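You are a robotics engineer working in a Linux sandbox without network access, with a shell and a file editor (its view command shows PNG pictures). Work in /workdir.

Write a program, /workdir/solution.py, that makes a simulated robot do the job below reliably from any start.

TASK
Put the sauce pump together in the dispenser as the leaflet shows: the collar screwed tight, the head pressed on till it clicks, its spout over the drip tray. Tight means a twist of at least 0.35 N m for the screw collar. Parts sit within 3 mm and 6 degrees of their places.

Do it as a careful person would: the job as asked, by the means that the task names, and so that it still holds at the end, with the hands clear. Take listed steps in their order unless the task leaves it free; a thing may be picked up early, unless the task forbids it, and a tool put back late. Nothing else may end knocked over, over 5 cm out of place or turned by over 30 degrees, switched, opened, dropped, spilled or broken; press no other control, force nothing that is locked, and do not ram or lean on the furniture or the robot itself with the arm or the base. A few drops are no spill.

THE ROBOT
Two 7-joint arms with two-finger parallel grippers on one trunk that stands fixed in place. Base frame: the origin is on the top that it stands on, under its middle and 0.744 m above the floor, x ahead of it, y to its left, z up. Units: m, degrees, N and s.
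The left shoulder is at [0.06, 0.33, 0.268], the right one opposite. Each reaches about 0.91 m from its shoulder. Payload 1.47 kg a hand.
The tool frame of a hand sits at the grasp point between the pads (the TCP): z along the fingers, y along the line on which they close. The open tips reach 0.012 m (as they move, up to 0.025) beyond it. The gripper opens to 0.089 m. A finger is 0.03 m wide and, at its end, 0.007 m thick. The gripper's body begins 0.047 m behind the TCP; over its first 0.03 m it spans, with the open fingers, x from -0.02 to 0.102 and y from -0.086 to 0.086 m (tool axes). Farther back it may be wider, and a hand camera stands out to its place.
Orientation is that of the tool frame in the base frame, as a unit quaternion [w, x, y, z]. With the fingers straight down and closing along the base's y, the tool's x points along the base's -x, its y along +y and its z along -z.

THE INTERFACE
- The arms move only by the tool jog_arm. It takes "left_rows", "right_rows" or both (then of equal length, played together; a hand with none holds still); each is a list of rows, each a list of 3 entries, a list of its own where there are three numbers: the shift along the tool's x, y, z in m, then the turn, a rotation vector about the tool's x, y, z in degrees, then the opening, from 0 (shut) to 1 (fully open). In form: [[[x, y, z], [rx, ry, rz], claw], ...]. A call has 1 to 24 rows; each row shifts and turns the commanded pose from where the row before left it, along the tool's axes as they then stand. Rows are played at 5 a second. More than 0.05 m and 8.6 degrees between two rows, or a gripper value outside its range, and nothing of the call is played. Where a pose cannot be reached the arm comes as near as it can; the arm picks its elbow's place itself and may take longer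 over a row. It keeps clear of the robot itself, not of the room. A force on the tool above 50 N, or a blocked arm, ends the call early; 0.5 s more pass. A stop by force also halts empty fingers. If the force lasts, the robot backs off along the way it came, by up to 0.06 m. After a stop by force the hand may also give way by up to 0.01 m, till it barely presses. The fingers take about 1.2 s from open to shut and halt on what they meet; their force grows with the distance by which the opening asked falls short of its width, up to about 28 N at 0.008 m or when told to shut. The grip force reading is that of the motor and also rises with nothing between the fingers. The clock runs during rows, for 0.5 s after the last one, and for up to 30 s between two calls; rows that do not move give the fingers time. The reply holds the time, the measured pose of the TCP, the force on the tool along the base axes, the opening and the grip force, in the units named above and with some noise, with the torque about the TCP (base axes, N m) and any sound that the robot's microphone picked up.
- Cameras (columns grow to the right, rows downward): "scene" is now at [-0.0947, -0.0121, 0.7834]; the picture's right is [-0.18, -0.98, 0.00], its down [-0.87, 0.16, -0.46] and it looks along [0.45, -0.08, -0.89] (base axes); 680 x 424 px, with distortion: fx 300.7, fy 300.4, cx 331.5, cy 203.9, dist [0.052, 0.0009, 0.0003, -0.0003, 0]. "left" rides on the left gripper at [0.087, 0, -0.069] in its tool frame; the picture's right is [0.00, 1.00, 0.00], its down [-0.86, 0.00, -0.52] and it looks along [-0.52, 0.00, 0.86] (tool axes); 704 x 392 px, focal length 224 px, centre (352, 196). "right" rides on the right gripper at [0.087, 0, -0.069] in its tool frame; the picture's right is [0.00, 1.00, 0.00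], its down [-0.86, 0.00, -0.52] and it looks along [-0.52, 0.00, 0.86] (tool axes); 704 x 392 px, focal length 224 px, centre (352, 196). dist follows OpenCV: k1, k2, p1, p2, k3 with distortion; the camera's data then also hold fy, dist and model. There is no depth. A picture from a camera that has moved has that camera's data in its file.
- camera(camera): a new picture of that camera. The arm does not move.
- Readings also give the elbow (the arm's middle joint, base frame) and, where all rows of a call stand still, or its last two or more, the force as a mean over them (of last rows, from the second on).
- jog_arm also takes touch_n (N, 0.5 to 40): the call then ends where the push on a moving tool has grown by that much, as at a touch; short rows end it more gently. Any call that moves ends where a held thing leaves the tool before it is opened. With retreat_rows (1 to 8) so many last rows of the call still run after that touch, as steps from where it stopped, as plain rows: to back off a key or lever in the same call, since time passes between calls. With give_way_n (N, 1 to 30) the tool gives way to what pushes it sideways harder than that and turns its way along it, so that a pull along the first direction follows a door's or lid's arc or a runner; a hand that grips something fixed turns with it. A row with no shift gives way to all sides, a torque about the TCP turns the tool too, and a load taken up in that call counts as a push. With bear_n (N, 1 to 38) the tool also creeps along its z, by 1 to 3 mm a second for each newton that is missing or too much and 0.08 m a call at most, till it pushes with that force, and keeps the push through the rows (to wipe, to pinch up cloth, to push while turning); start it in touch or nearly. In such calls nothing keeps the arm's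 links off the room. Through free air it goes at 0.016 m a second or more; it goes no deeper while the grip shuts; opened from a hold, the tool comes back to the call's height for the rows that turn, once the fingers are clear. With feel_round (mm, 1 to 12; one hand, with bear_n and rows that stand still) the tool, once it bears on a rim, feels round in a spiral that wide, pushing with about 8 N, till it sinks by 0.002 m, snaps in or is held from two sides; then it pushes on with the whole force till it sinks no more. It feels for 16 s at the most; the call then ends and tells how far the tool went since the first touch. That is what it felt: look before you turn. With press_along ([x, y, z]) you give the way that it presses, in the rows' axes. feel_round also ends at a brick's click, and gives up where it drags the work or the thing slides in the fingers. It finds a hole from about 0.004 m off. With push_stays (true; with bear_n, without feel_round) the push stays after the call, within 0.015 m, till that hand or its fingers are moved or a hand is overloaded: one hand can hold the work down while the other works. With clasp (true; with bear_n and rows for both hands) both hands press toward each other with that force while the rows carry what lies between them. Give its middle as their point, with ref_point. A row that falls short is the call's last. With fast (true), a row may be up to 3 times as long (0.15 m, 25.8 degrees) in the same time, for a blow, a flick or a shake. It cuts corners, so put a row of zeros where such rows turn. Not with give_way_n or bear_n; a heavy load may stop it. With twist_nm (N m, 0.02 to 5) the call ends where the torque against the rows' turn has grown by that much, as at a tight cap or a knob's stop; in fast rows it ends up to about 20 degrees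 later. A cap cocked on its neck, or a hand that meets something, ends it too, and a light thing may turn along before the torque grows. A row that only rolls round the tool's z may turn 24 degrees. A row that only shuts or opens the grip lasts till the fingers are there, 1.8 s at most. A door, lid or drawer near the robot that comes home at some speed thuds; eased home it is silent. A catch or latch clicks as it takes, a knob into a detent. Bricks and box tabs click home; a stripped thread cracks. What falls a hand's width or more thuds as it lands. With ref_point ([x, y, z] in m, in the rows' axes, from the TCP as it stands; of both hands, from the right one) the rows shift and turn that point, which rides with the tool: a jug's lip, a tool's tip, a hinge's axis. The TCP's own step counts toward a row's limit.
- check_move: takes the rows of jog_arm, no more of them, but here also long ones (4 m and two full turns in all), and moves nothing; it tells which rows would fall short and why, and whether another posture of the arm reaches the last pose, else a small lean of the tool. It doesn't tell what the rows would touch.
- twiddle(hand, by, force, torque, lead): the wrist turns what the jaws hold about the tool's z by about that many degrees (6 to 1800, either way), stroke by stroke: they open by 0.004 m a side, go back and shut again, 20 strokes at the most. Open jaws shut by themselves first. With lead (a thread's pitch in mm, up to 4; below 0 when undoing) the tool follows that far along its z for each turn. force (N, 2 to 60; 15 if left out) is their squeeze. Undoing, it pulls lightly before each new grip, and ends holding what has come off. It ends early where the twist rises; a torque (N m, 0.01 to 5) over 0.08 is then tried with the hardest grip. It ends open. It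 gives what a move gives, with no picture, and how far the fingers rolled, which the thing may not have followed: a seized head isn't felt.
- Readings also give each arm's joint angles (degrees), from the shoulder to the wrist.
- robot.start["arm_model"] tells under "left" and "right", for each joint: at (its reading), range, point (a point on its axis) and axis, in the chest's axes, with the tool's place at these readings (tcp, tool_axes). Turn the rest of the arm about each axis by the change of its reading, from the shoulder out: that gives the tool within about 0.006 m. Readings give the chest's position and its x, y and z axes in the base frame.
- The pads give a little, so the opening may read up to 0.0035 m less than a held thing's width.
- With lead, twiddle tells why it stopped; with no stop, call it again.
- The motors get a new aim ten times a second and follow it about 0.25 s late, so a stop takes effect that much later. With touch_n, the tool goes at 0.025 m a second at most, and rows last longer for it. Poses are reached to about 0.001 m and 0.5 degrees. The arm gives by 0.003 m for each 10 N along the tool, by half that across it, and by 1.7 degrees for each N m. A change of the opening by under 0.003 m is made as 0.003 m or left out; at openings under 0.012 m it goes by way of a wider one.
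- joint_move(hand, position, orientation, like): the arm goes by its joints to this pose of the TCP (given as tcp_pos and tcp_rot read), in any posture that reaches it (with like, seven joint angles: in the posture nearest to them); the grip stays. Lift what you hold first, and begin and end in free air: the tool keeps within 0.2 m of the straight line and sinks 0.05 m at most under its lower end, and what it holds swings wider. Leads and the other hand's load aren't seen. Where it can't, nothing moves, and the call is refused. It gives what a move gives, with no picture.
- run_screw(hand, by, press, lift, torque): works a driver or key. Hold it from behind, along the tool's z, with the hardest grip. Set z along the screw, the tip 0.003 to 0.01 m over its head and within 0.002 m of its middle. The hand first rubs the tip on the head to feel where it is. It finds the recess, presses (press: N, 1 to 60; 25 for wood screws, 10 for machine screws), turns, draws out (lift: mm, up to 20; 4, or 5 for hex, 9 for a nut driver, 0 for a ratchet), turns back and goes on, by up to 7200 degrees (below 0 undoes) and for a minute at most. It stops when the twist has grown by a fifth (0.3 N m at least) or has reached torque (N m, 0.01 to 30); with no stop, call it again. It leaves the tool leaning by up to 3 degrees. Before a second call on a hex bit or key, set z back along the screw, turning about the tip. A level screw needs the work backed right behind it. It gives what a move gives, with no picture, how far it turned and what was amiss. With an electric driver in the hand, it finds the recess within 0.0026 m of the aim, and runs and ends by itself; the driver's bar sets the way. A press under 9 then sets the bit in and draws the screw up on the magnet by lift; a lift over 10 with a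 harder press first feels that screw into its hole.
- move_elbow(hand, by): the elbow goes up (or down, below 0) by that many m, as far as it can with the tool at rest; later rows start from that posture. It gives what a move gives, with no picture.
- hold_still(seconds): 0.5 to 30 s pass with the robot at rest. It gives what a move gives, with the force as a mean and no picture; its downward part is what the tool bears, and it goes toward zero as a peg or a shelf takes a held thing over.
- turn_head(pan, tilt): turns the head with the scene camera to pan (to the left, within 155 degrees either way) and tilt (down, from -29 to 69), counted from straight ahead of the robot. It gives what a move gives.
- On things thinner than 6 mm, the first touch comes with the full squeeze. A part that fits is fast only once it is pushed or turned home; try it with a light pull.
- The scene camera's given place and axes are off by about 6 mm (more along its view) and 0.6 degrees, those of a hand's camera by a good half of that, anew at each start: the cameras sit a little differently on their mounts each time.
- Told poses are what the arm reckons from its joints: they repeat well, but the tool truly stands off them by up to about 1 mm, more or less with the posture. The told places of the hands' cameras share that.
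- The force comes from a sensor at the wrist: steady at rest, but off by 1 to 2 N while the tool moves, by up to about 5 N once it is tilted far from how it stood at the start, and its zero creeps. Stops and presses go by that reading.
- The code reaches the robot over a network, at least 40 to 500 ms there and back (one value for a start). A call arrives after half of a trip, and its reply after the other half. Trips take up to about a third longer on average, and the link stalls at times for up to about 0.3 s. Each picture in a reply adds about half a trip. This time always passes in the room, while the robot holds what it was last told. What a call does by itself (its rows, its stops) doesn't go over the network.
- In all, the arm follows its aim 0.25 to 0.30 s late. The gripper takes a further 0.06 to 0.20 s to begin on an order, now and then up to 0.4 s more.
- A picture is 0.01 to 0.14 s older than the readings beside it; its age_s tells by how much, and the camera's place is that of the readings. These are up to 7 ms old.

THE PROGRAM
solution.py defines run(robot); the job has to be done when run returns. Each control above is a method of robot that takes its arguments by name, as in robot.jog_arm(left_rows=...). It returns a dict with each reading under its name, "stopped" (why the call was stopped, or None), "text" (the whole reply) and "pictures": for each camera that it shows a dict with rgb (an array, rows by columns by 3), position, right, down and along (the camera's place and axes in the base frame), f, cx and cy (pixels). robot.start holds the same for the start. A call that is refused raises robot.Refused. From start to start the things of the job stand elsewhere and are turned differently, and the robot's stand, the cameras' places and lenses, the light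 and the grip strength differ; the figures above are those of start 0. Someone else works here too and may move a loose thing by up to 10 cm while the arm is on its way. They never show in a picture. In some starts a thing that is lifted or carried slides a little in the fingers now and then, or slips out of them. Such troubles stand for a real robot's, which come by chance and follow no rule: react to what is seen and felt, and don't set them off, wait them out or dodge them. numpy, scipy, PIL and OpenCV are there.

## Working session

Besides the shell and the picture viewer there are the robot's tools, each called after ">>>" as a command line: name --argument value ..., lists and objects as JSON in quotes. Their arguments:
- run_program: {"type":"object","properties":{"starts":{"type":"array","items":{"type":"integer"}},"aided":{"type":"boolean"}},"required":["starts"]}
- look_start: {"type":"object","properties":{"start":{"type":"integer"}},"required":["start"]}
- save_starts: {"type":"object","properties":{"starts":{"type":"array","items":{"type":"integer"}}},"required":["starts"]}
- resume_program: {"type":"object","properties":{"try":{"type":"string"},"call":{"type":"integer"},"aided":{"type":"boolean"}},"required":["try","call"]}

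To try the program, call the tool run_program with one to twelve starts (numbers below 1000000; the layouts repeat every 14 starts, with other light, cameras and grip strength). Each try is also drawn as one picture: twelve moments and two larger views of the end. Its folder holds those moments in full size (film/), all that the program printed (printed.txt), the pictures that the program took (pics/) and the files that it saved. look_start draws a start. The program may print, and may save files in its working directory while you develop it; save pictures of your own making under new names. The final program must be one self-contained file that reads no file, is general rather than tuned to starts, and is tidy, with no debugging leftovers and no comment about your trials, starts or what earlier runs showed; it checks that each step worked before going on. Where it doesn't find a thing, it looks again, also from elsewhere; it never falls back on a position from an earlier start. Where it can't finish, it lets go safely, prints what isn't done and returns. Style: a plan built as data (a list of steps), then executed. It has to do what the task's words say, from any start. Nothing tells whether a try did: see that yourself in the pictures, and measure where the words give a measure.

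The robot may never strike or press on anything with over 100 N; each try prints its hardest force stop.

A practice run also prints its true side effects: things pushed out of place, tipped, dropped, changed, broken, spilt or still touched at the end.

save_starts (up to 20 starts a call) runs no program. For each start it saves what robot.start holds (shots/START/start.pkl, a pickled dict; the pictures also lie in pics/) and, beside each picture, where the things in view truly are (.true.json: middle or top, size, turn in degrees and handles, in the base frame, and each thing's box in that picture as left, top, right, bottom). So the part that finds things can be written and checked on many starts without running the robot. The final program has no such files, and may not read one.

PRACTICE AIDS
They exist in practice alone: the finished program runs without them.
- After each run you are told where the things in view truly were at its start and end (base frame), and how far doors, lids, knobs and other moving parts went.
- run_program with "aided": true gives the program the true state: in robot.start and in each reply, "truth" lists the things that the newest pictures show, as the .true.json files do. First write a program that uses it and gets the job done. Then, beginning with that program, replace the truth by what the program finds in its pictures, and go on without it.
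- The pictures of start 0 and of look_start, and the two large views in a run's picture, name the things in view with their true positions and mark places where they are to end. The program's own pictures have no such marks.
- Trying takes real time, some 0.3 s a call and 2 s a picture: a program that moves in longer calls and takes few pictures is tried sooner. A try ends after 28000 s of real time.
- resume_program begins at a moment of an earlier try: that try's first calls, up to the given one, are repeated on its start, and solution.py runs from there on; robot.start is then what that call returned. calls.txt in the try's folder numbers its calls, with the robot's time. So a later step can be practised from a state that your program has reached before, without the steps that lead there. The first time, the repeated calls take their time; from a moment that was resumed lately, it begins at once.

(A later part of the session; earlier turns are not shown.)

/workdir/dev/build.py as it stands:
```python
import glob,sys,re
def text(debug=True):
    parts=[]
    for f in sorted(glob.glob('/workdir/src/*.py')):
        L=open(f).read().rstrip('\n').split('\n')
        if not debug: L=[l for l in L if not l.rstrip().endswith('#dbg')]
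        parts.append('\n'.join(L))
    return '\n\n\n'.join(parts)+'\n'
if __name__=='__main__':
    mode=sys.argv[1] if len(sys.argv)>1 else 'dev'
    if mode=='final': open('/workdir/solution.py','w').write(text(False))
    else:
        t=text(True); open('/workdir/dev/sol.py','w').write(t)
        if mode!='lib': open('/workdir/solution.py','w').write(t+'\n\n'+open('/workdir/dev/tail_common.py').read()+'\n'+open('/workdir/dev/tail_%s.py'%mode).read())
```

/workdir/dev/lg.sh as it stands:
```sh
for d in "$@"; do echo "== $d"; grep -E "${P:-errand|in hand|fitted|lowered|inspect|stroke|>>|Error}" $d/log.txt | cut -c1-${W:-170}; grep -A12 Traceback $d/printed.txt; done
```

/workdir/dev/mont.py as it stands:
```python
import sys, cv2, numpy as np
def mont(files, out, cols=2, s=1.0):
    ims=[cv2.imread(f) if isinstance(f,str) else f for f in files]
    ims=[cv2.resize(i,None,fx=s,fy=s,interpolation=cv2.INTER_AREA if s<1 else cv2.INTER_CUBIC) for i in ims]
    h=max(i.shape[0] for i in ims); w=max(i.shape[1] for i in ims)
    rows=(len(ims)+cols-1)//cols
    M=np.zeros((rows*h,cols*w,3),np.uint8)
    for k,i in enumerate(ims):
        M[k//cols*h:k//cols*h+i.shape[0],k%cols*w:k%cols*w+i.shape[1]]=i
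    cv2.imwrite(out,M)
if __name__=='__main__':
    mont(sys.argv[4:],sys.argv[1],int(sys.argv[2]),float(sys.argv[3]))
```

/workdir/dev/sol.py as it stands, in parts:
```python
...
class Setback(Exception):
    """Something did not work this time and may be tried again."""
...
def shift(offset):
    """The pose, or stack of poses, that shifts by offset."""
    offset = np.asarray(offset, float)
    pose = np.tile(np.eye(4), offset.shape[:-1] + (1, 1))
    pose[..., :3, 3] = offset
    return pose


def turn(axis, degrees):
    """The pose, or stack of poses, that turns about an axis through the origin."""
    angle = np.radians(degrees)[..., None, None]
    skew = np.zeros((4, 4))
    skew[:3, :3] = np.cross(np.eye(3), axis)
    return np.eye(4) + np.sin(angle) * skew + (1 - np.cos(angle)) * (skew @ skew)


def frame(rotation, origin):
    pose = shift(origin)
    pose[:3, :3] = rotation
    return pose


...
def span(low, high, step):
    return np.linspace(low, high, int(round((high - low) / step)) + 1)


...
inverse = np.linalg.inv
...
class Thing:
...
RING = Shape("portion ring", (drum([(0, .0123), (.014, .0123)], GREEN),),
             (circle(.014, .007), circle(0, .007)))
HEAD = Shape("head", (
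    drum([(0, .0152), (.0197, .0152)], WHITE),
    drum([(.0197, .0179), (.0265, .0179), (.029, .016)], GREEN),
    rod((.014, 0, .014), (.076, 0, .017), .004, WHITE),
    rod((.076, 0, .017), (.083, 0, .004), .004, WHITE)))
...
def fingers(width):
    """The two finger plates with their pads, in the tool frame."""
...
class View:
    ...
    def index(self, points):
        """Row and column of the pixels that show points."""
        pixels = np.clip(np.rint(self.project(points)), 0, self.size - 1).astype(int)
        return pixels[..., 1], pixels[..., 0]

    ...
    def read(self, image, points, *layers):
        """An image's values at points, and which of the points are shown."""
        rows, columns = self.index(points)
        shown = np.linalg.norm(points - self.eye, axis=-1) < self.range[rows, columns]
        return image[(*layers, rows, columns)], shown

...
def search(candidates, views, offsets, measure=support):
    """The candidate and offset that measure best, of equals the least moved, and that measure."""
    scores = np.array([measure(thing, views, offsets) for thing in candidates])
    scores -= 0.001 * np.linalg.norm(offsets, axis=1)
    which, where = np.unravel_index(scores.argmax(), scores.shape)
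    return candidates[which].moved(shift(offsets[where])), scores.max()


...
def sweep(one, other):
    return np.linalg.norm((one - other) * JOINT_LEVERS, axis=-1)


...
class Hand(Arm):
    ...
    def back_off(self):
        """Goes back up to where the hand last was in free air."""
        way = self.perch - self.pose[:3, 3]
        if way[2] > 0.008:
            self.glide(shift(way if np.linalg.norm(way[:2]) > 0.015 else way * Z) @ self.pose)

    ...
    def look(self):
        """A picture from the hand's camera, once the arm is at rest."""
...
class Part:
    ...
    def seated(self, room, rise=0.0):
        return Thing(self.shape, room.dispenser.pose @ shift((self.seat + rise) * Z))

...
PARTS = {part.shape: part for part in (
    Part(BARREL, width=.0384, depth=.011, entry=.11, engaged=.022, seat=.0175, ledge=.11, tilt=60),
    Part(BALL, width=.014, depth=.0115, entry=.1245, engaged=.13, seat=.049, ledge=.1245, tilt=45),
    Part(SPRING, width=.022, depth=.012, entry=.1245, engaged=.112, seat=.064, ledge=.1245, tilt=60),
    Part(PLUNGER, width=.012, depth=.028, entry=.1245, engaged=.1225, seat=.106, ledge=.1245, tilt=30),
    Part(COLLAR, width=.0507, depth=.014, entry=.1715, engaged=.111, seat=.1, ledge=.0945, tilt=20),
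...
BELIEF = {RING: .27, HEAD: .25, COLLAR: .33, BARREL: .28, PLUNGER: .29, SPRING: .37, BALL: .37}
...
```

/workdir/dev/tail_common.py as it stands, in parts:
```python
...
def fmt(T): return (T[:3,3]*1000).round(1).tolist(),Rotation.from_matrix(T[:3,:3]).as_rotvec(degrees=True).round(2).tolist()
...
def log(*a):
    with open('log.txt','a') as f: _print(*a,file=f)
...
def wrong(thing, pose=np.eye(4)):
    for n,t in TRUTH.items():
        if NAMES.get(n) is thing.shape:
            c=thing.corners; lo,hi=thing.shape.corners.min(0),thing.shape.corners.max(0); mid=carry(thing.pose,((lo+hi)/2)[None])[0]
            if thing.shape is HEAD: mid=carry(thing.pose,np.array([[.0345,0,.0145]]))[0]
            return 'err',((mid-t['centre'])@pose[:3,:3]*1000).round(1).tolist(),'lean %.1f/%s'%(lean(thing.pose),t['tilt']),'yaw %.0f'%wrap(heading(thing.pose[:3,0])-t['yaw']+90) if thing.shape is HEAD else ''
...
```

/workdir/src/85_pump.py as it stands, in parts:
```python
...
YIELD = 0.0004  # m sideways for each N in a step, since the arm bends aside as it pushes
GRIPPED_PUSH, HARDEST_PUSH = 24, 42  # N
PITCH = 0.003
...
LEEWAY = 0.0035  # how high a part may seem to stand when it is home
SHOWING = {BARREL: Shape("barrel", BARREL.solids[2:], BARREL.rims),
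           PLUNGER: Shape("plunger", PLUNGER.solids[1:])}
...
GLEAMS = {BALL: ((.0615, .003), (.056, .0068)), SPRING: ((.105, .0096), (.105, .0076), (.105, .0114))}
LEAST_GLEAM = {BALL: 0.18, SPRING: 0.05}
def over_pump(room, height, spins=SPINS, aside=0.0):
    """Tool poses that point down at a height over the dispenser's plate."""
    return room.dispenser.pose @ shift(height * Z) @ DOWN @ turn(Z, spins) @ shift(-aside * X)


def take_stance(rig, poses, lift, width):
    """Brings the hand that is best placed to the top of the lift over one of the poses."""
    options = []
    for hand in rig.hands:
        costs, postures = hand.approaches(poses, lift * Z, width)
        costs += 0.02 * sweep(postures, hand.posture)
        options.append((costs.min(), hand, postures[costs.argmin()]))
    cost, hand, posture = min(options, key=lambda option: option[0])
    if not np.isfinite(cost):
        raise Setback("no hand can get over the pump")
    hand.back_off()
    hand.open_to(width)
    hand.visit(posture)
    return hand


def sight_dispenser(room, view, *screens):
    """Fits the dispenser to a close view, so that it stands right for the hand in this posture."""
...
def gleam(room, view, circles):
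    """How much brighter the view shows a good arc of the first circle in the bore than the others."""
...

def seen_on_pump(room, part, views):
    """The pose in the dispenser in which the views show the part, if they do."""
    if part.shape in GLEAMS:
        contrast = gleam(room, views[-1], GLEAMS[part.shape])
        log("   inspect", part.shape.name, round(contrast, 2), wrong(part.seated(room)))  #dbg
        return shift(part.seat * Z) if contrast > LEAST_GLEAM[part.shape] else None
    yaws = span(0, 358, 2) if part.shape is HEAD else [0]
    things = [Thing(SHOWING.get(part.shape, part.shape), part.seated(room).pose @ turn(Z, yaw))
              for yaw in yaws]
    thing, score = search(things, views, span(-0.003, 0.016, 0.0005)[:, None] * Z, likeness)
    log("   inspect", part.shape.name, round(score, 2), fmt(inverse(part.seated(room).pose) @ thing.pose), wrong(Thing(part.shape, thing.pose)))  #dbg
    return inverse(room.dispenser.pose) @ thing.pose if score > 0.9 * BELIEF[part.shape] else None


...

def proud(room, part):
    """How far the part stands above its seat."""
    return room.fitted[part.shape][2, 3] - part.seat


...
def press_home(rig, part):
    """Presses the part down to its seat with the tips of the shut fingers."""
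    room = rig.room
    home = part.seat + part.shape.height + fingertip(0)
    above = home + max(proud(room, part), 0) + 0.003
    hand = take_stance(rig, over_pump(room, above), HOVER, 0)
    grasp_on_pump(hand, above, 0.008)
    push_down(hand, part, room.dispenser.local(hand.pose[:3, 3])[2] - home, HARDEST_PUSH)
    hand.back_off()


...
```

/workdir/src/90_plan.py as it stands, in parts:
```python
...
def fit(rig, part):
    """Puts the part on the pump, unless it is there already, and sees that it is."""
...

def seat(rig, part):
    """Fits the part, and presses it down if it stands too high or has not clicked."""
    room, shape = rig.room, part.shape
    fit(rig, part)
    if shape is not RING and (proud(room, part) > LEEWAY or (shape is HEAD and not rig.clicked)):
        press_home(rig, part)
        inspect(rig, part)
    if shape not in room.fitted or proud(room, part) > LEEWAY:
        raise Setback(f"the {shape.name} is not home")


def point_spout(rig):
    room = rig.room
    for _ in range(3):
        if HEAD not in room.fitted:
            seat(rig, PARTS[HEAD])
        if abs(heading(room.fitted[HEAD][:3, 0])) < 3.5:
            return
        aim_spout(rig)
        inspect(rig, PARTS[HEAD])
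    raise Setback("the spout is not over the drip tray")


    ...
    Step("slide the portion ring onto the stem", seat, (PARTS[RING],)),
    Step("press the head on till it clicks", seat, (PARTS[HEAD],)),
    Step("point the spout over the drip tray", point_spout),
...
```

```bash
cd /workdir && cat dev/tools.py dev/t37.py; ls runs | tail -30
```

```text
import sys,pickle,glob,json,time,os
sys.path.insert(0,'/workdir/dev')
import build; open('/workdir/dev/sol.py','w').write(build.text(True))
from sol import *
from mont import mont
import sol; sol.log=lambda *a:None
np.set_printoptions(precision=4,suppress=True,linewidth=170)
def toolpose(L,h):
    w,x,y,z=L[h+'_tcp_rot']; return frame(Rotation.from_quat([x,y,z,w]).as_matrix(),L[h+'_tcp_pos'])
NOMINAL=frame(Rotation.from_matrix(np.array([[0,1,0],[-0.8563,0,-0.5165],[-0.5165,0,0.8563]]).T).as_matrix(),[0.087,0,-0.069])
def oldview(f,h,mount):
    D=pickle.load(open(f,'rb')); L=D['last']
    return View(D['pic'],toolpose(L,h),mount,np.zeros((0,4)),L[h+'_gripper_width'])
def crop(view,things,centre=None,half=50,s=5,gamma=0.75,pts=None,dots=True):
    if centre is None: centre=view.project(things[0].middle)
    if np.isscalar(half): half=(half,half)
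    o=np.array(centre)-half; M=np.array([[s,0,-o[0]*s],[0,s,-o[1]*s]],float)
    im=cv2.warpAffine(view.rgb[:,:,::-1].copy(),M,(int(2*half[0]*s),int(2*half[1]*s)),flags=cv2.INTER_CUBIC); im=(255*(im/255.)**gamma).astype(np.uint8)
    P=[] if pts is None else [pts]
    for t in things:
        p,n=view.outline(t); P.append(p[view.shows(p)])
    if dots and P:
        for u in (view.project(np.vstack(P))-o)*s:
            if abs(u).max()<1e4: cv2.circle(im,(int(u[0]*8),int(u[1]*8)),8 if s>1.5 else 5,(255,0,255),-1,cv2.LINE_AA,3)
    return im
def label(im,t):
    cv2.putText(im,str(t),(3,14),0,0.45,(0,0,0),3); cv2.putText(im,str(t),(3,14),0,0.45,(0,255,255),1); return im
def fmt(T): return (T[:3,3]*1000).round(1).tolist(),Rotation.from_matrix(T[:3,:3]).as_rotvec(degrees=True).round(2).tolist()
NAMES={'pump barrel':BARREL,'valve ball':BALL,'pump spring':SPRING,'pump plunger':PLUNGER,'portion ring':RING,'screw collar':COLLAR,'pump head':HEAD,'drying stand':STAND,'sauce pump leaflet':LEAFLET}
def true_thing(t):
    sh=NAMES[t['name']]; c=np.array(t['centre'],float); yaw=t['yaw']
    if sh is HEAD: yaw-=90; c-=0.0345*turn(Z,yaw)[:3,0]
    if sh is BALL or t['tilt']<20: return Thing(sh,shift(c-Z*sh.height/2)@turn(Z,yaw))
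    return Thing(sh,shift(c)@turn(Z,yaw+90)@turn(Y,90)@shift(-Z*sh.height/2))
def truths(s):
    T={}
    top=None
    for k in [s]+[k for k in SHOTS if k%14==s%14]:
      for c in ('scene','left','right'):
        for t in json.load(open(f'/workdir/shots/{k}/pics/000_{c}.true.json'))['things']:
            if t['name'] in NAMES: T.setdefault(NAMES[t['name']].name,true_thing(t))
    return T
M0=Mount(NOMINAL@twist(np.r_[-.0061,-.0008,-.0018,np.radians([.02,.24,.13])]))
M32=Mount(NOMINAL@twist(np.r_[.0008,.0039,-.0026,np.radians([.14,.21,.08])]))
def startview(s):
    D=pickle.load(open(f'/workdir/shots/{s}/start.pkl','rb')); arms={h:Arm(D['arm_model'][h],np.array(D['chest position'])) for h in('left','right')}
    balls=np.vstack([MAST_BALLS]+[a.balls(np.array(D[h+'_joint angles']),FULL_OPENING)[0] for h,a in arms.items()])
    p=D['pictures']['scene']; return View(p,told_pose(p),Mount(np.eye(4)),balls+[0,0,0,.008]),arms,D
SHOTS=sorted(int(s) for s in os.listdir('/workdir/shots'))
class FakeRobot:
    class Refused(Exception): pass
    def __init__(s,D): s.start=D; s.state=dict(D); s.n=0
    def joint_move(s,hand,position,orientation,like):
        s.state=dict(s.state); s.state.update({hand+'_joint angles':like,hand+'_tcp_pos':position,hand+'_tcp_rot':orientation,'stopped':None}); s.n+=1; return s.state
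def fakerig(s):
    v,arms,D=startview(s); rig=Rig(FakeRobot(D)); T=truths(s); lay=pickle.load(open('/workdir/dev/layouts_raw.pkl','rb'))
    P=np.mean([lay[k] for k in lay if k%14==s%14],0); P=shift([P[0,3],P[1,3],T['leaflet'].pose[2,3]+.003])@turn(Z,heading(P[:3,0]))
    rig.room=room=Room(Thing(DISPENSER,P),[h.base for h in rig.hands]); room.leaflet=T['leaflet']; room.stand=T.get('drying stand') or find_stand(room,[v])[0]
    room.loose={t.shape:t for t in T.values() if t.shape in PARTS}
    for t in room.loose.values():
        if lean(t.pose)<45: t.pose[2,3]=room.floor(t.pose[:3,3])
    return rig
BYNAME={s.name:s for s in PARTS}
def loadroom(S):
    room=Room(Thing(DISPENSER,S['dispenser'].copy()),S['bases'])
    if S['leaflet'] is not None: room.leaflet=Thing(LEAFLET,S['leaflet'].copy())
    if S['stand'] is not None: room.stand=Thing(STAND,S['stand'].copy())
    room.loose={BYNAME[k]:Thing(BYNAME[k],v.copy()) for k,v in S['loose'].items()}; room.fitted={BYNAME[k]:v.copy() for k,v in S['fitted'].items()}
    return room
def loadview(f,mounts=None):
    D=pickle.load(open(f,'rb')); pic=D['pic']; pic['rgb']=cv2.imdecode(pic['png'],1)
    m=mounts[D['hand']] if mounts else Mount(D['state']['mounts'][D['hand']].copy())
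    if int(f.split('runs/')[1][:3])<=16: D['balls'][:,3]+=np.where((D['balls'][:,3]>.005)&(D['balls'][:,3]<.016),.0053,0)
    v=View(pic,D['carrier'],m,D['balls'],D['width']); v.D=D; v.truth={NAMES[t['name']]:true_thing(t) for t in D['truth'] or [] if t['name'] in NAMES}; return v
def loadrun(d):
    F=sorted(glob.glob(d+'/v???.pkl')); S=pickle.load(open(d+'/end.pkl','rb')) if os.path.exists(d+'/end.pkl') else pickle.load(open(F[-1],'rb'))['state']
    mounts={k:Mount(v) for k,v in S['mounts'].items()}; V=[loadview(f,mounts) for f in F]; T={}
    for v in V:
        for k,t in v.truth.items(): T.setdefault(k,t)
    return loadroom(S),V,T
SURVEYS=sorted(glob.glob('/workdir/runs/01[456]_start*'),key=lambda d:int(d.split('start')[-1])%14)
def rigof(d,f='end.pkl'):
    D=pickle.load(open(d+'/start.pkl','rb')); rig=Rig(FakeRobot(D)); S=pickle.load(open(d+'/'+f,'rb')); S=S.get('state',S); rig.room=loadroom(S)
    for h in rig.hands: h.mount.pose=S['mounts'][h.name]
    return rig
def chain(rig,part,t):
    out=[]; rig.room.loose[part.shape]=t
    for k in range(5):
        t0=time.time(); job=rig,part,rig.room.loose[part.shape]; d=errand_to_pump(*job); e=d or errand_to_stand(*job) or errand_to_lay(*job) or errand_to_clear(*job)
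        if not e: return out+['NONE %.0fs'%(time.time()-t0)]
        out.append('%s %s c%.1f tilt%.0f lean%.0f %.0fs'%('pump' if d else e.thing.shape.name,e.hand.name[0],e.cost,180-lean(e.grasp),lean(e.place),time.time()-t0))
        if d: return out
        rig.room.loose[e.thing.shape]=Thing(e.thing.shape,e.place)
    return out+['LONG']
sol.fmt=fmt; sol.wrong=lambda *a:None; sol.TAG=['']
from tools import *
ims=[]
for spec in sys.argv[1:]:
    d,name=spec.split(':'); sh=BYNAME[name]
    for f in sorted(glob.glob('runs/'+d+'/v???.pkl')):
        D=pickle.load(open(f,'rb'))
        if D['tag']=='check '+name:
            v=loadview(f); room=loadroom(D['state']); sight_dispenser(room,v); p=seen_on_pump(room,PARTS[sh],[v]); t=Thing(sh,room.dispenser.pose@p)
            print(f,room.dispenser.pose[:3,3],p[2,3],(t.middle-v.truth[sh].middle)*1000)
            ims.append(label(crop(v,[t,room.dispenser],half=150,s=1.5),d[-3:]+' '+f[-7:-4]))
mont(ims,'v/a.png',3)
019_start4
020_start4
021_start4
022_start112
022_start113
022_start114
022_start115
022_start117
022_start118
022_start119
023_start132
023_start133
023_start134
023_start135
023_start136
023_start137
023_start138
023_start139
024_start140
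024_start141
024_start142
024_start143
024_start144
024_start145
024_start146
024_start148
025_start142
026_start137
027_start142
028_start137
```

```bash
cd /workdir && python - <<'E'
import re
p='src/85_pump.py'; s=open(p).read()
s=s.replace("GRIPPED_PUSH, HARDEST_PUSH = 24, 42","GRIPPED_PUSH, HARDEST_PUSH = 22, 42")
s=s.replace('''def take_stance(rig, poses, lift, width):''','''def take_stance(rig, poses, lift, width, dislike=0):''')
s=s.replace("costs += 0.02 * sweep(postures, hand.posture)\n","costs += dislike + 0.02 * sweep(postures, hand.posture)\n")
a=s.index("def seen_on_pump"); b=s.index("def proud")
s=s[:a]+'''def seen_on_pump(room, part, view):
    """The pose in the dispenser in which the view shows the part, if it does."""
    if part.shape in GLEAMS:
        contrast = gleam(room, view, GLEAMS[part.shape])
        log("   inspect", part.shape.name, round(contrast, 2), wrong(part.seated(room)))  #dbg
        return shift(part.seat * Z) if contrast > LEAST_GLEAM[part.shape] else None
    yaws = span(0, 358, 2) if part.shape is HEAD else [0]
    things = [Thing(SHOWING.get(part.shape, part.shape), part.seated(room).pose @ turn(Z, yaw))
              for yaw in yaws]
    thing, score = search(things, [view], span(-0.004, 0.016, 0.0005)[:, None] * Z, likeness)
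    log("   inspect", part.shape.name, round(score, 2), fmt(inverse(part.seated(room).pose) @ thing.pose), wrong(Thing(part.shape, thing.pose)))  #dbg
    return inverse(room.dispenser.pose) @ thing.pose if score > 0.9 * BELIEF[part.shape] else None


def inspect(rig, part):
    """Looks whether and how the part sits on the pump; from other sides too if it does not seem home."""
    room, heights, dislike = rig.room, [], 0
    TAG[0] = "check " + part.shape.name  #dbg
    if part.shape in GLEAMS:
        poses = over_pump(room, 0.175, aside=0.087)  # the camera looks straight down the bore
    else:
        poses = over_pump(room, part.seat + part.shape.height + 0.06)
    for _ in range(3):
        hand = take_stance(rig, poses, 0.01, 0.06, dislike)
        view = hand.look()
        sight_dispenser(room, view)
        pose = seen_on_pump(room, part, view)
        if pose is not None:
            heights.append(pose[2, 3])
            room.fitted[part.shape] = frame(pose[:3, :3], np.mean(heights) * Z)
            if len(heights) > 1 or proud(room, part) <= LEEWAY:
                return
        dislike = dislike + 3 * np.exp(2 * poses[:, :3, 0] @ hand.pose[:3, 0])
    if not heights and room.fitted.pop(part.shape, None) is not None:
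        room.lost[part.shape] = room.dispenser.middle


'''+s[b:]
open(p,'w').write(s)
p='src/90_plan.py'; s=open(p).read()
a=s.index("def seat("); b=s.index("def point_spout")
s=s[:a]+'''def seat(rig, part):
    """Fits the part, and presses it down if it stands too high."""
    room, shape = rig.room, part.shape
    fit(rig, part)
    if shape is not RING and proud(room, part) > LEEWAY:
        press_home(rig, part)
    if shape not in room.fitted or proud(room, part) > LEEWAY:
        raise Setback(f"the {shape.name} is not home")


def snap_on(rig, part):
    """Fits the part, and presses it down if it has not clicked yet."""
    room, shape = rig.room, part.shape
    fit(rig, part)
    if not rig.clicked:
        press_home(rig, part)
    if shape not in room.fitted or not (rig.clicked or proud(room, part) <= LEEWAY):
        raise Setback(f"the {shape.name} has not clicked home")


'''+s[b:]
s=s.replace("seat(rig, PARTS[HEAD])","snap_on(rig, PARTS[HEAD])").replace('till it clicks", seat,','till it clicks", snap_on,')
open(p,'w').write(s)
p='src/85_pump.py'; s=open(p).read()
s=s.replace('''home, HARDEST_PUSH)
    hand.back_off()
''','''home, HARDEST_PUSH)
    inspect(rig, part)
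''').replace('''"""Presses the part down to its seat with the tips of the shut fingers."""''','''"""Presses the part down to its seat with the tips of the shut fingers, and looks at it again."""''')
open(p,'w').write(s)
E
cat dev/tail_main.py; grep -n "refused" -B3 -A3 runs/024_start145/log.txt | cut -c1-170; grep -n "refused" -B2 -A2 runs/024_start146/log.txt | cut -c1-170;  grep -n "met something" -B12 runs/024_start142/log.txt | cut -c1-220
```

```text
141-DONE put the spring into the barrel t=178
142-errand plunger right True 1.8 tilt 0 lean 0 [ 68.  52.  -0.  51.  -0.  77. -67.] [ 45.  38.  -0.  65.  -0.  76. -73.]
143-   travel left [ 18. -21.  -1. 103.   0.  98. -94.] [-1.  -0.2  1.   0.2  0.2 -0.2  0.1] None
144:   travel left [ 20. -50.   0.  90.   0. 140. -94.] [ -3.2  28.7  -0.1  12.8   0.3 -41.8   0.1] refused: it found no way there; nothing moved
145:>> Parking the left arm: the left arm was stopped on its way: refused: it found no way there; nothing moved.
146-   travel left [ -2. -26.  -0.  86.   0. 119. -94.] [-0.5 -0.1  0.2  0.   0.2  0.  -0.5] None
147-   travel left [-20. -30.  -0.  70.  -0. 140. -94.] [ 1.8 -0.4 -0.5  0.4 -0.2 -0.4  1.2] None
148-   travel right [ 55.  31.  -1.  51.   0.  98. -77.] [-2.9  0.9  5.2 -1.2 -2.6  1.   1.5] None
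199-errand spring left True 3.5 tilt 60 lean 90 [ 78.  37. -33.  90.   4.  85. 148.] [ 45.  30.  -0.  91. -12. 118. -11.]
200-   travel right [ 42. -21.   0. 108.  -0.  93. 122.] [-1.6 -0.2  1.2  0.1  0.4 -0.2 -0.5] None
201:   travel right [ 40. -50.   0.  90.   0. 140. 122.] [  0.4  28.8   1.7  18.1   0.2 -47.1  -0.5] refused: it found no way there; nothing moved
202:>> Parking the right arm: the right arm was stopped on its way: refused: it found no way there; nothing moved.
203-   travel right [ 50. -36.   1.  99.   0. 116. 121.] [-4.4 -0.2  1.9  0.   1.3 -0.  -2. ] None
204-   travel right [ 60. -50.   0.  90.   0. 140. 122.] [-5.6 -0.1  0.5  0.   0.7  0.  -4.8] None
91-errand ball left True 5.8 tilt 45 lean 0 [ 30.  16.  10. 140. -59. -26.  28.] [  45.   41.    0.   74.   43.   83. -118.]
92-   travel left [ 40.  10.   0.  90.   0.  80. 105.] [ 0.3  0.  -0.4 -0.1  0.1  0.2 -0.2] None
93-   travel left [ 35.  13.   5. 115. -29.  27.  66.] [ 3.6 -0.  -3.8  0.2  1.4 -0.4 -1. ] None
94-   travel left [ 30.  16.  10. 140. -59. -26.  28.] [-2.4 -0.   2.6 -0.1 -0.2  0.8 -0.1] None
95-   picture 12 left pick ball t=126 cpu=41
96-   review ball 0.62 [ 0.  -1.  -0.7] ('err', [0.2, -1.0, -0.7], 'lean 0.0/0', '')
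97-   glide [-42.    4.   63.4] off [ 0.4  0.2 -0.6] [-0.  -0.1 -0.2] F [ 0.1 -0.4  0.3] q [ 41.  30.   4. 139. -36. -34.   7.]  
98-   picture 13 left pick ball t=128 cpu=41
99-   review spring 0.64 [ 0.   0.  -0.7] ('err', [0.2, -1.0, -0.6], 'lean 0.0/0', '')
100-   review ball 0.58 [0. 0. 0.] ('err', [0.2, -1.0, -0.7], 'lean 0.0/0', '')
101-   glide [-6.   0.6  9. ] off [ 0.1 -0.2  0.3] [ 0.1 -0.2  0.3] F [ 0.2 -0.2  0.6] q [ 42.  32.   4. 138. -33. -36.   5.]  
102-   glide [-9.3  0.9 13.1] off [-0.8  1.8  8.4] [ 0.1 -0.   0.1] F [0.1 0.3 0.8] q [ 43.  33.   3. 138. -32. -36.   4.] stopped in row 1 (left hand): the force on the tool changed  
103:>> Trying to drop the ball into the barrel: the fingers met something on their way to the ball.
```

```bash
cd /workdir && python dev/build.py main && python -c "import solution"
```

```text
(no output)
```

>>> run_program --starts '[147,149,150,151,152,153,154,156,160,162]' --aided true

```text
start 147: the program ran to its end; ended at 496 s after 358 calls; force stops 0; side effects: none; picture: runs/029_start147/film.png
truly, at the start (base frame, m): pump barrel middle [0.799, 0.279, 0.048], turned -146.0 degrees; valve ball middle [0.471, 0.263, 0.001], turned -62.0 degrees; pump spring middle [0.353, 0.217, 0.005], turned 163.0 degrees; pump plunger middle [0.384, 0.238, 0.027], turned 92.0 degrees; portion ring middle [0.312, 0.284, 0.001], turned 119.0 degrees; screw collar middle [0.185, 0.148, 0.008], turned -128.0 degrees; pump head middle [0.18, -0.028, 0.009], turned -109.0 degrees; sauce pump leaflet middle [0.545, -0.144, 0.127], turned -167.0 degrees; drying stand middle [0.641, 0.166, 0.025], turned -168.0 degrees
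truly, at the end (base frame, m): portion ring middle [0.409, 0.079, 0.132], turned 87.0 degrees; screw collar middle [0.409, 0.079, 0.111], turned 28.0 degrees; pump head middle [0.401, 0.113, 0.171], turned -167.0 degrees; drying stand middle [0.641, 0.166, 0.025], turned -168.0 degrees; sauce pump leaflet middle [0.545, -0.144, 0.127], turned -167.0 degrees
The pump is put together.

start 149: the program ran to its end; ended at 518 s after 332 calls; force stops 0; side effects: none; picture: runs/029_start149/film.png
truly, at the start (base frame, m): pump barrel middle [0.306, 0.258, 0.061], turned 32.0 degrees; valve ball middle [0.366, 0.43, 0.007], turned -65.0 degrees; pump spring middle [0.451, 0.276, 0.021], turned -69.0 degrees; pump plunger middle [-0.099, -0.116, 0.032], turned -71.0 degrees; portion ring middle [0.064, 0.221, 0.007], turned -55.0 degrees; pump head middle [0.125, -0.02, 0.014], turned 31.0 degrees; sauce pump leaflet middle [0.501, 0.031, 0.132], turned -139.0 degrees; drying stand middle [0.39, 0.318, 0.031], turned -130.0 degrees
truly, at the end (base frame, m): portion ring middle [0.245, 0.145, 0.138], turned 112.0 degrees; screw collar middle [0.244, 0.145, 0.117], turned -64.0 degrees; pump head middle [0.22, 0.169, 0.178], turned -134.0 degrees; sauce pump leaflet middle [0.501, 0.031, 0.132], turned -139.0 degrees; drying stand middle [0.39, 0.318, 0.031], turned -130.0 degrees
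Trying to slide the portion ring onto the stem: the right arm was stopped on its way: refused: it found no way there; nothing moved.
The pump is put together.

start 150: the program ran to its end; ended at 617 s after 389 calls; force stops 0; side effects: none; picture: runs/029_start150/film.png
truly, at the start (base frame, m): pump barrel middle [0.141, -0.22, 0.051], turned -19.0 degrees; valve ball middle [0.188, -0.034, 0.004], turned -7.0 degrees; pump spring middle [0.236, 0.133, 0.018], turned 12.0 degrees; pump plunger middle [0.107, -0.079, 0.03], turned 105.0 degrees; portion ring middle [0.294, -0.325, 0.004], turned 12.0 degrees; screw collar middle [0.4, -0.23, 0.011], turned 149.0 degrees; pump head middle [0.471, -0.393, 0.012], turned -32.0 degrees; sauce pump leaflet middle [0.508, 0.052, 0.13], turned -42.0 degrees
truly, at the end (base frame, m): pump plunger middle [0.282, -0.097, 0.138], turned 128.0 degrees; portion ring middle [0.282, -0.097, 0.135], turned 19.0 degrees; screw collar middle [0.282, -0.098, 0.114], turned -91.0 degrees; pump head middle [0.255, -0.118, 0.174], turned -53.0 degrees; sauce pump leaflet middle [0.508, 0.052, 0.13], turned -42.0 degrees
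Trying to set the collar on the neck: the collar is not where it was.
The pump is put together.

start 151: the program ran to its end; ended at 242 s after 142 calls; force stops 0; side effects: none; picture: runs/029_start151/film.png
truly, at the start (base frame, m): pump barrel middle [0.287, 0.002, 0.047], turned -97.0 degrees; valve ball middle [0.299, -0.304, 0.001], turned -156.0 degrees; pump spring middle [0.231, 0.102, 0.015], turned -81.0 degrees; pump plunger middle [0.127, -0.08, 0.026], turned -142.0 degrees; portion ring middle [0.426, -0.388, 0.001], turned -168.0 degrees; screw collar middle [0.472, -0.226, 0.008], turned 68.0 degrees; pump head middle [0.532, -0.495, 0.008], turned 146.0 degrees; sauce pump leaflet middle [0.594, -0.027, 0.126], turned -38.0 degrees
truly, at the end (base frame, m): pump barrel middle [0.326, -0.159, 0.067], turned -104.0 degrees; pump spring middle [0.382, -0.066, 0.004], turned 147.0 degrees; pump plunger middle [0.127, -0.08, 0.026], turned -142.0 degrees; portion ring middle [0.426, -0.388, 0.001], turned -168.0 degrees; screw collar middle [0.472, -0.226, 0.008], turned 68.0 degrees; pump head middle [0.532, -0.495, 0.008], turned 146.0 degrees; sauce pump leaflet middle [0.594, -0.027, 0.126], turned -38.0 degrees; drying stand middle [0.154, 0.019, 0.025], turned -54.0 degrees
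Trying to put the spring into the barrel: the spring has slipped out of the fingers.
Trying to put the spring into the barrel: the spring has slipped out of the fingers.
Trying to put the spring into the barrel: no hand can take the spring where it lies.
Trying to put the spring into the barrel: no hand can take the spring where it lies.
Trying to put the spring into the barrel: no hand can take the spring where it lies.
Trying to put the spring into the barrel: no hand can take the spring where it lies.
Not done: put the spring into the barrel; push the plunger into the barrel; set the collar on the neck; screw the collar tight; slide the portion ring onto the stem; press the head on till it clicks; point the spout over the drip tray; take the hands clear.

start 152: the program ran to its end; ended at 1463 s after 685 calls; force stops 0; side effects: none; picture: runs/029_start152/film.png
truly, at the start (base frame, m): pump barrel middle [0.09, -0.003, 0.048], turned -29.0 degrees; valve ball middle [0.236, -0.017, 0.001], turned -74.0 degrees; pump spring middle [-0.002, -0.201, 0.015], turned 68.0 degrees; pump plunger middle [0.047, -0.559, 0.027], turned -129.0 degrees; portion ring middle [0.233, -0.474, 0.001], turned 162.0 degrees; screw collar middle [0.259, -0.56, 0.008], turned -141.0 degrees; pump head middle [0.186, -0.68, 0.009], turned 143.0 degrees; sauce pump leaflet middle [0.393, -0.275, 0.127], turned -92.0 degrees; drying stand middle [0.172, -0.02, 0.025], turned -93.0 degrees
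truly, at the end (base frame, m): pump barrel middle [0.196, -0.266, 0.068], turned -46.0 degrees; pump spring middle [-0.002, -0.201, 0.015], turned 68.0 degrees; pump plunger middle [0.047, -0.559, 0.027], turned -129.0 degrees; portion ring middle [0.233, -0.474, 0.001], turned 162.0 degrees; screw collar middle [0.259, -0.56, 0.008], turned -141.0 degrees; pump head middle [0.186, -0.68, 0.009], turned 143.0 degrees; drying stand middle [0.172, -0.02, 0.025], turned -93.0 degrees; sauce pump leaflet middle [0.393, -0.275, 0.127], turned -92.0 degrees
So far, I cannot find the spring.
Trying to put the spring into the barrel: I cannot find the spring.
Trying to put the spring into the barrel: I cannot find the spring.
Trying to put the spring into the barrel: I cannot find the spring.
Trying to put the spring into the barrel: I cannot find the spring.
Trying to put the spring into the barrel: I cannot find the spring.
Trying to put the spring into the barrel: I cannot find the spring.
Not done: put the spring into the barrel; push the plunger into the barrel; set the collar on the neck; screw the collar tight; slide the portion ring onto the stem; press the head on till it clicks; point the spout over the drip tray; take the hands clear.

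start 153: the program ran to its end; ended at 507 s after 355 calls; force stops 0; side effects: none; picture: runs/029_start153/film.png
truly, at the start (base frame, m): pump barrel middle [0.168, 0.122, 0.044], turned -39.0 degrees; pump spring middle [0.006, -0.121, 0.011], turned 86.0 degrees; pump plunger middle [0.403, -0.206, 0.023], turned 142.0 degrees; portion ring middle [0.079, -0.219, -0.003], turned -134.0 degrees; screw collar middle [0.241, -0.297, 0.004], turned 124.0 degrees; pump head middle [0.395, -0.327, 0.005], turned 16.0 degrees; sauce pump leaflet middle [0.491, 0.01, 0.123], turned -59.0 degrees; drying stand middle [0.076, 0.07, 0.021], turned -49.0 degrees
truly, at the end (base frame, m): portion ring middle [0.265, -0.09, 0.128], turned 117.0 degrees; screw collar middle [0.265, -0.09, 0.107], turned -115.0 degrees; pump head middle [0.238, -0.112, 0.167], turned -49.0 degrees; drying stand middle [0.076, 0.07, 0.021], turned -49.0 degrees
Trying to set the collar on the neck: the collar has moved.
The pump is put together.

start 154: the program ran to its end; ended at 198 s after 135 calls; force stops 0; side effects: none; picture: runs/029_start154/film.png
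truly, at the start (base frame, m): pump barrel middle [0.212, 0.294, 0.049], turned 155.0 degrees; valve ball middle [0.214, -0.119, 0.01], turned 26.0 degrees; pump spring middle [0.304, -0.215, 0.017], turned -61.0 degrees; pump plunger middle [0.199, -0.37, 0.028], turned -49.0 degrees; portion ring middle [0.243, -0.406, 0.003], turned 4.0 degrees; screw collar middle [0.441, -0.43, 0.01], turned 79.0 degrees; pump head middle [0.349, -0.343, 0.01], turned 7.0 degrees; sauce pump leaflet middle [0.6, -0.043, 0.128], turned -82.0 degrees; drying stand middle [0.213, 0.149, 0.027], turned -75.0 degrees
truly, at the end (base frame, m): pump barrel middle [0.309, -0.079, 0.069], turned 129.0 degrees; valve ball middle [0.214, -0.119, 0.01], turned 26.0 degrees; pump spring middle [0.304, -0.215, 0.017], turned -61.0 degrees; pump plunger middle [0.199, -0.37, 0.028], turned -49.0 degrees; portion ring middle [0.243, -0.406, 0.003], turned 4.0 degrees; screw collar middle [0.441, -0.43, 0.01], turned 79.0 degrees; pump head middle [0.349, -0.343, 0.01], turned 7.0 degrees; drying stand middle [0.213, 0.149, 0.027], turned -75.0 degrees; sauce pump leaflet middle [0.6, -0.043, 0.128], turned -82.0 degrees
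Trying to drop the ball into the barrel: the ball is not where it was.
Trying to drop the ball into the barrel: the ball is not where it was.
Trying to drop the ball into the barrel: the ball is not where it was.
Trying to drop the ball into the barrel: the ball is not where it was.
Trying to drop the ball into the barrel: the ball is not where it was.
Trying to drop the ball into the barrel: the ball is not where it was.
Not done: drop the ball into the barrel; put the spring into the barrel; push the plunger into the barrel; set the collar on the neck; screw the collar tight; slide the portion ring onto the stem; press the head on till it clicks; point the spout over the drip tray; take the hands clear.

start 156: the program ran to its end; ended at 651 s after 364 calls; force stops 0; side effects: none; picture: runs/029_start156/film.png
truly, at the start (base frame, m): pump barrel middle [0.097, -0.216, 0.05], turned 106.0 degrees; valve ball middle [0.347, -0.143, 0.006], turned 6.0 degrees; pump spring middle [0.482, -0.212, 0.017], turned -70.0 degrees; pump plunger middle [0.176, -0.286, 0.029], turned -111.0 degrees; portion ring middle [0.419, -0.384, 0.003], turned -172.0 degrees; screw collar middle [0.492, -0.337, 0.01], turned 30.0 degrees; pump head middle [0.555, -0.466, 0.011], turned -60.0 degrees; sauce pump leaflet middle [0.535, 0.056, 0.129], turned -53.0 degrees; drying stand middle [0.163, -0.062, 0.027], turned -46.0 degrees
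truly, at the end (base frame, m): pump barrel middle [0.359, -0.213, 0.07], turned 125.0 degrees; pump plunger middle [0.358, -0.214, 0.138], turned -61.0 degrees; portion ring middle [0.359, -0.214, 0.134], turned -143.0 degrees; screw collar middle [0.359, -0.214, 0.113], turned -128.0 degrees; pump head middle [0.333, -0.238, 0.173], turned -46.0 degrees
The pump is put together.

start 160: the program ran to its end; ended at 614 s after 403 calls; force stops 0; side effects: none; picture: runs/029_start160/film.png
truly, at the start (base frame, m): pump barrel middle [0.584, 0.22, 0.046], turned 135.0 degrees; valve ball middle [0.647, 0.403, 0.0], turned 126.0 degrees; pump spring middle [0.205, 0.223, 0.003], turned 53.0 degrees; pump plunger middle [0.12, 0.097, 0.025], turned -47.0 degrees; portion ring middle [0.359, 0.318, 0.0], turned -147.0 degrees; screw collar middle [0.06, -0.16, 0.007], turned 30.0 degrees; pump head middle [0.026, 0.133, 0.007], turned -106.0 degrees; sauce pump leaflet middle [0.573, -0.039, 0.125], turned -127.0 degrees; drying stand middle [0.523, 0.291, 0.024], turned -147.0 degrees
truly, at the end (base frame, m): pump plunger middle [0.336, 0.128, 0.134], turned -74.0 degrees; portion ring middle [0.335, 0.129, 0.131], turned -145.0 degrees; screw collar middle [0.336, 0.129, 0.11], turned -111.0 degrees; pump head middle [0.317, 0.157, 0.17], turned -147.0 degrees; sauce pump leaflet middle [0.573, -0.039, 0.125], turned -127.0 degrees; drying stand middle [0.523, 0.291, 0.024], turned -147.0 degrees
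The pump is put together.

start 162: the program ran to its end; ended at 636 s after 381 calls; force stops 0; side effects: none; picture: runs/029_start162/film.png
truly, at the start (base frame, m): pump barrel middle [0.201, -0.155, 0.056], turned 37.0 degrees; valve ball middle [0.456, -0.175, 0.001], turned -16.0 degrees; pump spring middle [0.514, -0.263, 0.015], turned 38.0 degrees; pump plunger middle [0.822, -0.258, 0.027], turned -100.0 degrees; portion ring middle [0.627, -0.277, 0.001], turned -7.0 degrees; screw collar middle [0.753, -0.276, 0.008], turned 163.0 degrees; pump head middle [0.776, -0.119, 0.009], turned -163.0 degrees; drying stand middle [0.299, -0.165, 0.025], turned 9.0 degrees
truly, at the end (base frame, m): pump barrel middle [0.577, -0.082, 0.068], turned 79.0 degrees; valve ball middle [0.577, -0.082, 0.053], turned 37.0 degrees; portion ring middle [0.577, -0.082, 0.132], turned 16.0 degrees; screw collar middle [0.576, -0.082, 0.111], turned -19.0 degrees; pump head middle [0.572, -0.117, 0.171], turned -7.0 degrees; sauce pump leaflet middle [0.707, 0.183, 0.127], turned -18.0 degrees; drying stand middle [0.299, -0.165, 0.025], turned 9.0 degrees
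Trying to set the collar on the neck: the collar has slipped out of the fingers.
Trying to slide the portion ring onto the stem: the portion ring has moved.
The pump is put together.
```

```bash
cd /workdir; P="errand|review ball|sought ball|>>|picture .* pick ball" W=150 bash dev/lg.sh runs/029_start154 | head -40; cat dev/t28.py
```

```text
== runs/029_start154
   sought ball 0 0.56 [ 0.215  -0.1186  0.0102]
errand barrel right True 2.1 tilt 0 lean 0 [76. 36. -0. 68. -0. 75. 46.] [ 45. -24.   0. 135.   0.  69.  46.]
errand ball left True 2.5 tilt 0 lean 0 [ 71.   8.   0. 124.  -0.  48. -79.] [ 59.   5.   0. 120.  -0.  56. -77.]
   picture 13 left pick ball t=139 cpu=47
   review ball 0.45 [ 0.6  0.2 -0.7] ('err', [1.6, 0.6, -0.6], 'lean 0.0/127', '')
   picture 14 left pick ball t=141 cpu=47
   review ball 0.27 [0. 0. 0.] ('err', [1.6, 0.6, -0.6], 'lean 0.0/127', '')
   sought ball 0 0.28 [ 0.2164 -0.1198  0.0094]
   sought ball None 0 None
>> Trying to drop the ball into the barrel: the ball is not where it was.
   picture 15 left pick ball t=146 cpu=49
   sought ball 0 0.53 [ 0.2146 -0.1184  0.0094]
errand ball left True 2.4 tilt 0 lean 0 [ 71.   8.   0. 124.  -0.  48. -79.] [ 59.   5.   0. 120.  -0.  56. -77.]
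   picture 16 left pick ball t=150 cpu=49
   review ball 0.45 [-0.6 -0.8  0. ] ('err', [0.0, -0.2, -0.6], 'lean 0.0/127', '')
   picture 17 left pick ball t=152 cpu=49
   review ball 0.13 [1.2 0.6 0. ] ('err', [1.2, 0.4, -0.6], 'lean 0.0/127', '')
   sought ball 0 0.15 [ 0.216  -0.12    0.0094]
   sought ball None 0 None
>> Trying to drop the ball into the barrel: the ball is not where it was.
   picture 18 left pick ball t=157 cpu=51
   sought ball 0 0.49 [ 0.215  -0.1196  0.0094]
errand ball left True 2.4 tilt 0 lean 0 [ 71.   8.   0. 124.  -0.  48. -79.] [ 59.   5.   0. 120.  -0.  56. -77.]
   picture 19 left pick ball t=161 cpu=52
   review ball 0.51 [0.8 1.2 0. ] ('err', [1.8, 0.6, -0.6], 'lean 0.0/127', '')
   picture 20 left pick ball t=163 cpu=52
   review ball 0.2 [ 0.  -0.8  0. ] ('err', [1.8, -0.2, -0.6], 'lean 0.0/127', '')
   sought ball 0 0.18 [ 0.216  -0.12    0.0094]
   sought ball None 0 None
>> Trying to drop the ball into the barrel: the ball is not where it was.
   picture 21 left pick ball t=168 cpu=54
   sought ball 0 0.49 [ 0.2154 -0.1186  0.0094]
errand ball left True 2.4 tilt 0 lean 0 [ 71.   8.   0. 124.  -0.  48. -79.] [ 59.   5.   0. 120.  -0.  56. -77.]
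   picture 22 left pick ball t=172 cpu=55
   review ball 0.49 [ 0.8 -0.8  0. ] ('err', [2.2, -0.4, -0.6], 'lean 0.0/127', '')
   picture 23 left pick ball t=174 cpu=55
   review ball 0.23 [-0.6 -0.8  0. ] ('err', [1.6, -1.2, -0.6], 'lean 0.0/127', '')
   sought ball 0 0.23 [ 0.2152 -0.12    0.0094]
   sought ball None 0 None
from tools import *
# usage: dir tag n half
ims=[]
for spec in sys.argv[1:]:
    d,name,n,half=spec.split(':'); sh=BYNAME[name]; k=0
    for f in sorted(glob.glob('runs/'+d+'/v???.pkl')):
        D=pickle.load(open(f,'rb'))
        if D['tag']=='pick '+name and name in D['state']['loose']:
            v=loadview(f); t=Thing(sh,D['state']['loose'][name])
            if np.linalg.norm(v.eye-t.middle)>.3: continue
            k+=1
            if k>int(n): break
            ims.append(label(crop(v,[t],half=int(half),s=140/int(half)),d[-3:]+' '+f[-7:-4]))
mont(ims,'v/a.png',5)
```

```bash
cd /workdir && P="errand|sought spring|>>|lost at|gripped|HEARD|review spring" W=170 bash dev/lg.sh runs/029_start151 | head -40;  P="sought spring|picture" W=110 bash dev/lg.sh runs/029_start152 | head -44 | tail -30
```

```text
== runs/029_start151
   sought spring 0 0.56 [0.2304 0.1036 0.0138]
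errand barrel left True 1.7 tilt 0 lean 0 [ 55. -13.  -0. 133.  -0.  60. 100.] [61. 16. -0. 92. -0. 72. 98.]
   review spring 0.58 [ 0.4 -0.4  0. ] ('err', [-0.2, 1.2, -1.2], 'lean 0.0/0', '')
   gripped barrel 0.0384 28.3 [-0.2  0.   0.2]
errand ball left True 2.0 tilt 0 lean 0 [69. 49. -0. 63. -0. 68. 24.] [ 61.  19.  -0. 101.  -0.  60.  22.]
   gripped ball 0.0139 28.0 [-0.1  0.5 -0.1]
errand spring right True 2.4 tilt 0 lean 0 [  69.    5.    0.  125.   -0.   50. -111.] [  33.  -29.   -0.  148.    0.   61. -108.]
   review spring 0.51 [-0.2 -1.6  0. ] ('err', [-0.8, 0.0, -1.1], 'lean 0.0/0', '')
   review spring 0.48 [-0.8  0.   0. ] ('err', [-1.6, 0.0, -1.1], 'lean 0.0/0', '')
   gripped spring 0.0216 27.8 [ 0.3 -0.4  0.2]
   lost at [0.2289 0.1015 0.1133] stopped in row 4 (right hand): the held thing left the tool; the commanded pose is now the measured one 0.0
>> Trying to put the spring into the barrel: the spring has slipped out of the fingers.
   sought spring 0 0.16 [0.222  0.12   0.0139]
   sought spring 90 0.54 [0.2324 0.1338 0.0037]
   sought spring 0 0.26 [0.231  0.123  0.0139]
   sought spring 90 0.6 [0.2326 0.134  0.0037]
errand spring left True 8.3 tilt 30 lean 90 [104.  24. -35. 122. -13.  93. 156.] [ 73.  33.  -0.  78. -24.  88. -51.]
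   review spring 0.43 [0.  0.4 0. ] ('err', [-0.4, 1.4, -0.3], 'lean 90.0/90', '')
   review spring 0.41 [-0. -0.  0.] ('err', [-0.4, 1.4, -0.3], 'lean 90.0/90', '')
   gripped spring 0.0219 28.5 [-0.4  0.8  0.1]
   HEARD thud
   lost at [ 0.2504 -0.0923  0.1556] stopped (left hand): the held thing left the tool; the commanded pose is now the measured one 0.0
>> Trying to put the spring into the barrel: the spring has slipped out of the fingers.
   sought spring 0 0.1 [ 0.225  -0.192   0.0169]
   sought spring 90 0.39 [ 0.38   -0.0646  0.0037]
   sought spring 0 0.1 [ 0.24   -0.171   0.0219]
   sought spring 90 0.4 [ 0.3812 -0.0654  0.0037]
   sought spring 0 0.1 [ 0.24   -0.171   0.0219]
   sought spring 90 0.45 [ 0.382  -0.0646  0.0037]
>> Trying to put the spring into the barrel: no hand can take the spring where it lies.
>> Trying to put the spring into the barrel: no hand can take the spring where it lies.
>> Trying to put the spring into the barrel: no hand can take the spring where it lies.
>> Trying to put the spring into the barrel: no hand can take the spring where it lies.
>> Not done: put the spring into the barrel; push the plunger into the barrel; set the collar on the neck; screw the collar tight; slide the portion ring onto the stem; p
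   sought spring 90 0.18 [ 0.114  -0.225   0.0072]
   picture 8 left survey t=106 cpu=52
   sought spring 0 0.35 [-0.0006 -0.2     0.0143]
   sought spring 90 0.18 [ 0.114  -0.225   0.0072]
   picture 9 right survey t=118 cpu=56
   sought spring 0 0.35 [-0.0006 -0.2     0.0143]
   sought spring 90 0.18 [ 0.114  -0.225   0.0072]
   picture 10 right survey t=136 cpu=63
   sought spring 0 0.33 [-0.0028 -0.2004  0.0143]
   sought spring 90 0.18 [ 0.114  -0.225   0.0072]
   picture 11 right survey t=158 cpu=74
   sought spring 0 0.33 [-0.0028 -0.2004  0.0143]
   sought spring 90 0.18 [ 0.114  -0.225   0.0072]
   picture 12 right survey t=186 cpu=87
   sought spring 0 0.33 [-0.0028 -0.2004  0.0143]
   sought spring 90 0.18 [ 0.114  -0.225   0.0072]
   picture 13 right survey t=196 cpu=92
   sought spring 0 0.33 [-0.0028 -0.2004  0.0143]
   sought spring 90 0.18 [ 0.114  -0.225   0.0072]
   picture 14 left survey t=210 cpu=98
   sought spring 0 0.33 [-0.0028 -0.2004  0.0143]
   sought spring 90 0.18 [ 0.114  -0.225   0.0072]
   picture 15 right survey t=221 cpu=103
   sought spring 0 0.33 [-0.0028 -0.2004  0.0143]
   sought spring 90 0.18 [ 0.114  -0.225   0.0072]
   picture 16 right survey t=237 cpu=110
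   sought spring 0 0.36 [-0.0024 -0.2016  0.0143]
   sought spring 90 0.16 [ 0.108  -0.225   0.0072]
   picture 17 right survey t=245 cpu=115
   sought spring 0 0.36 [-0.0024 -0.2016  0.0143]
```

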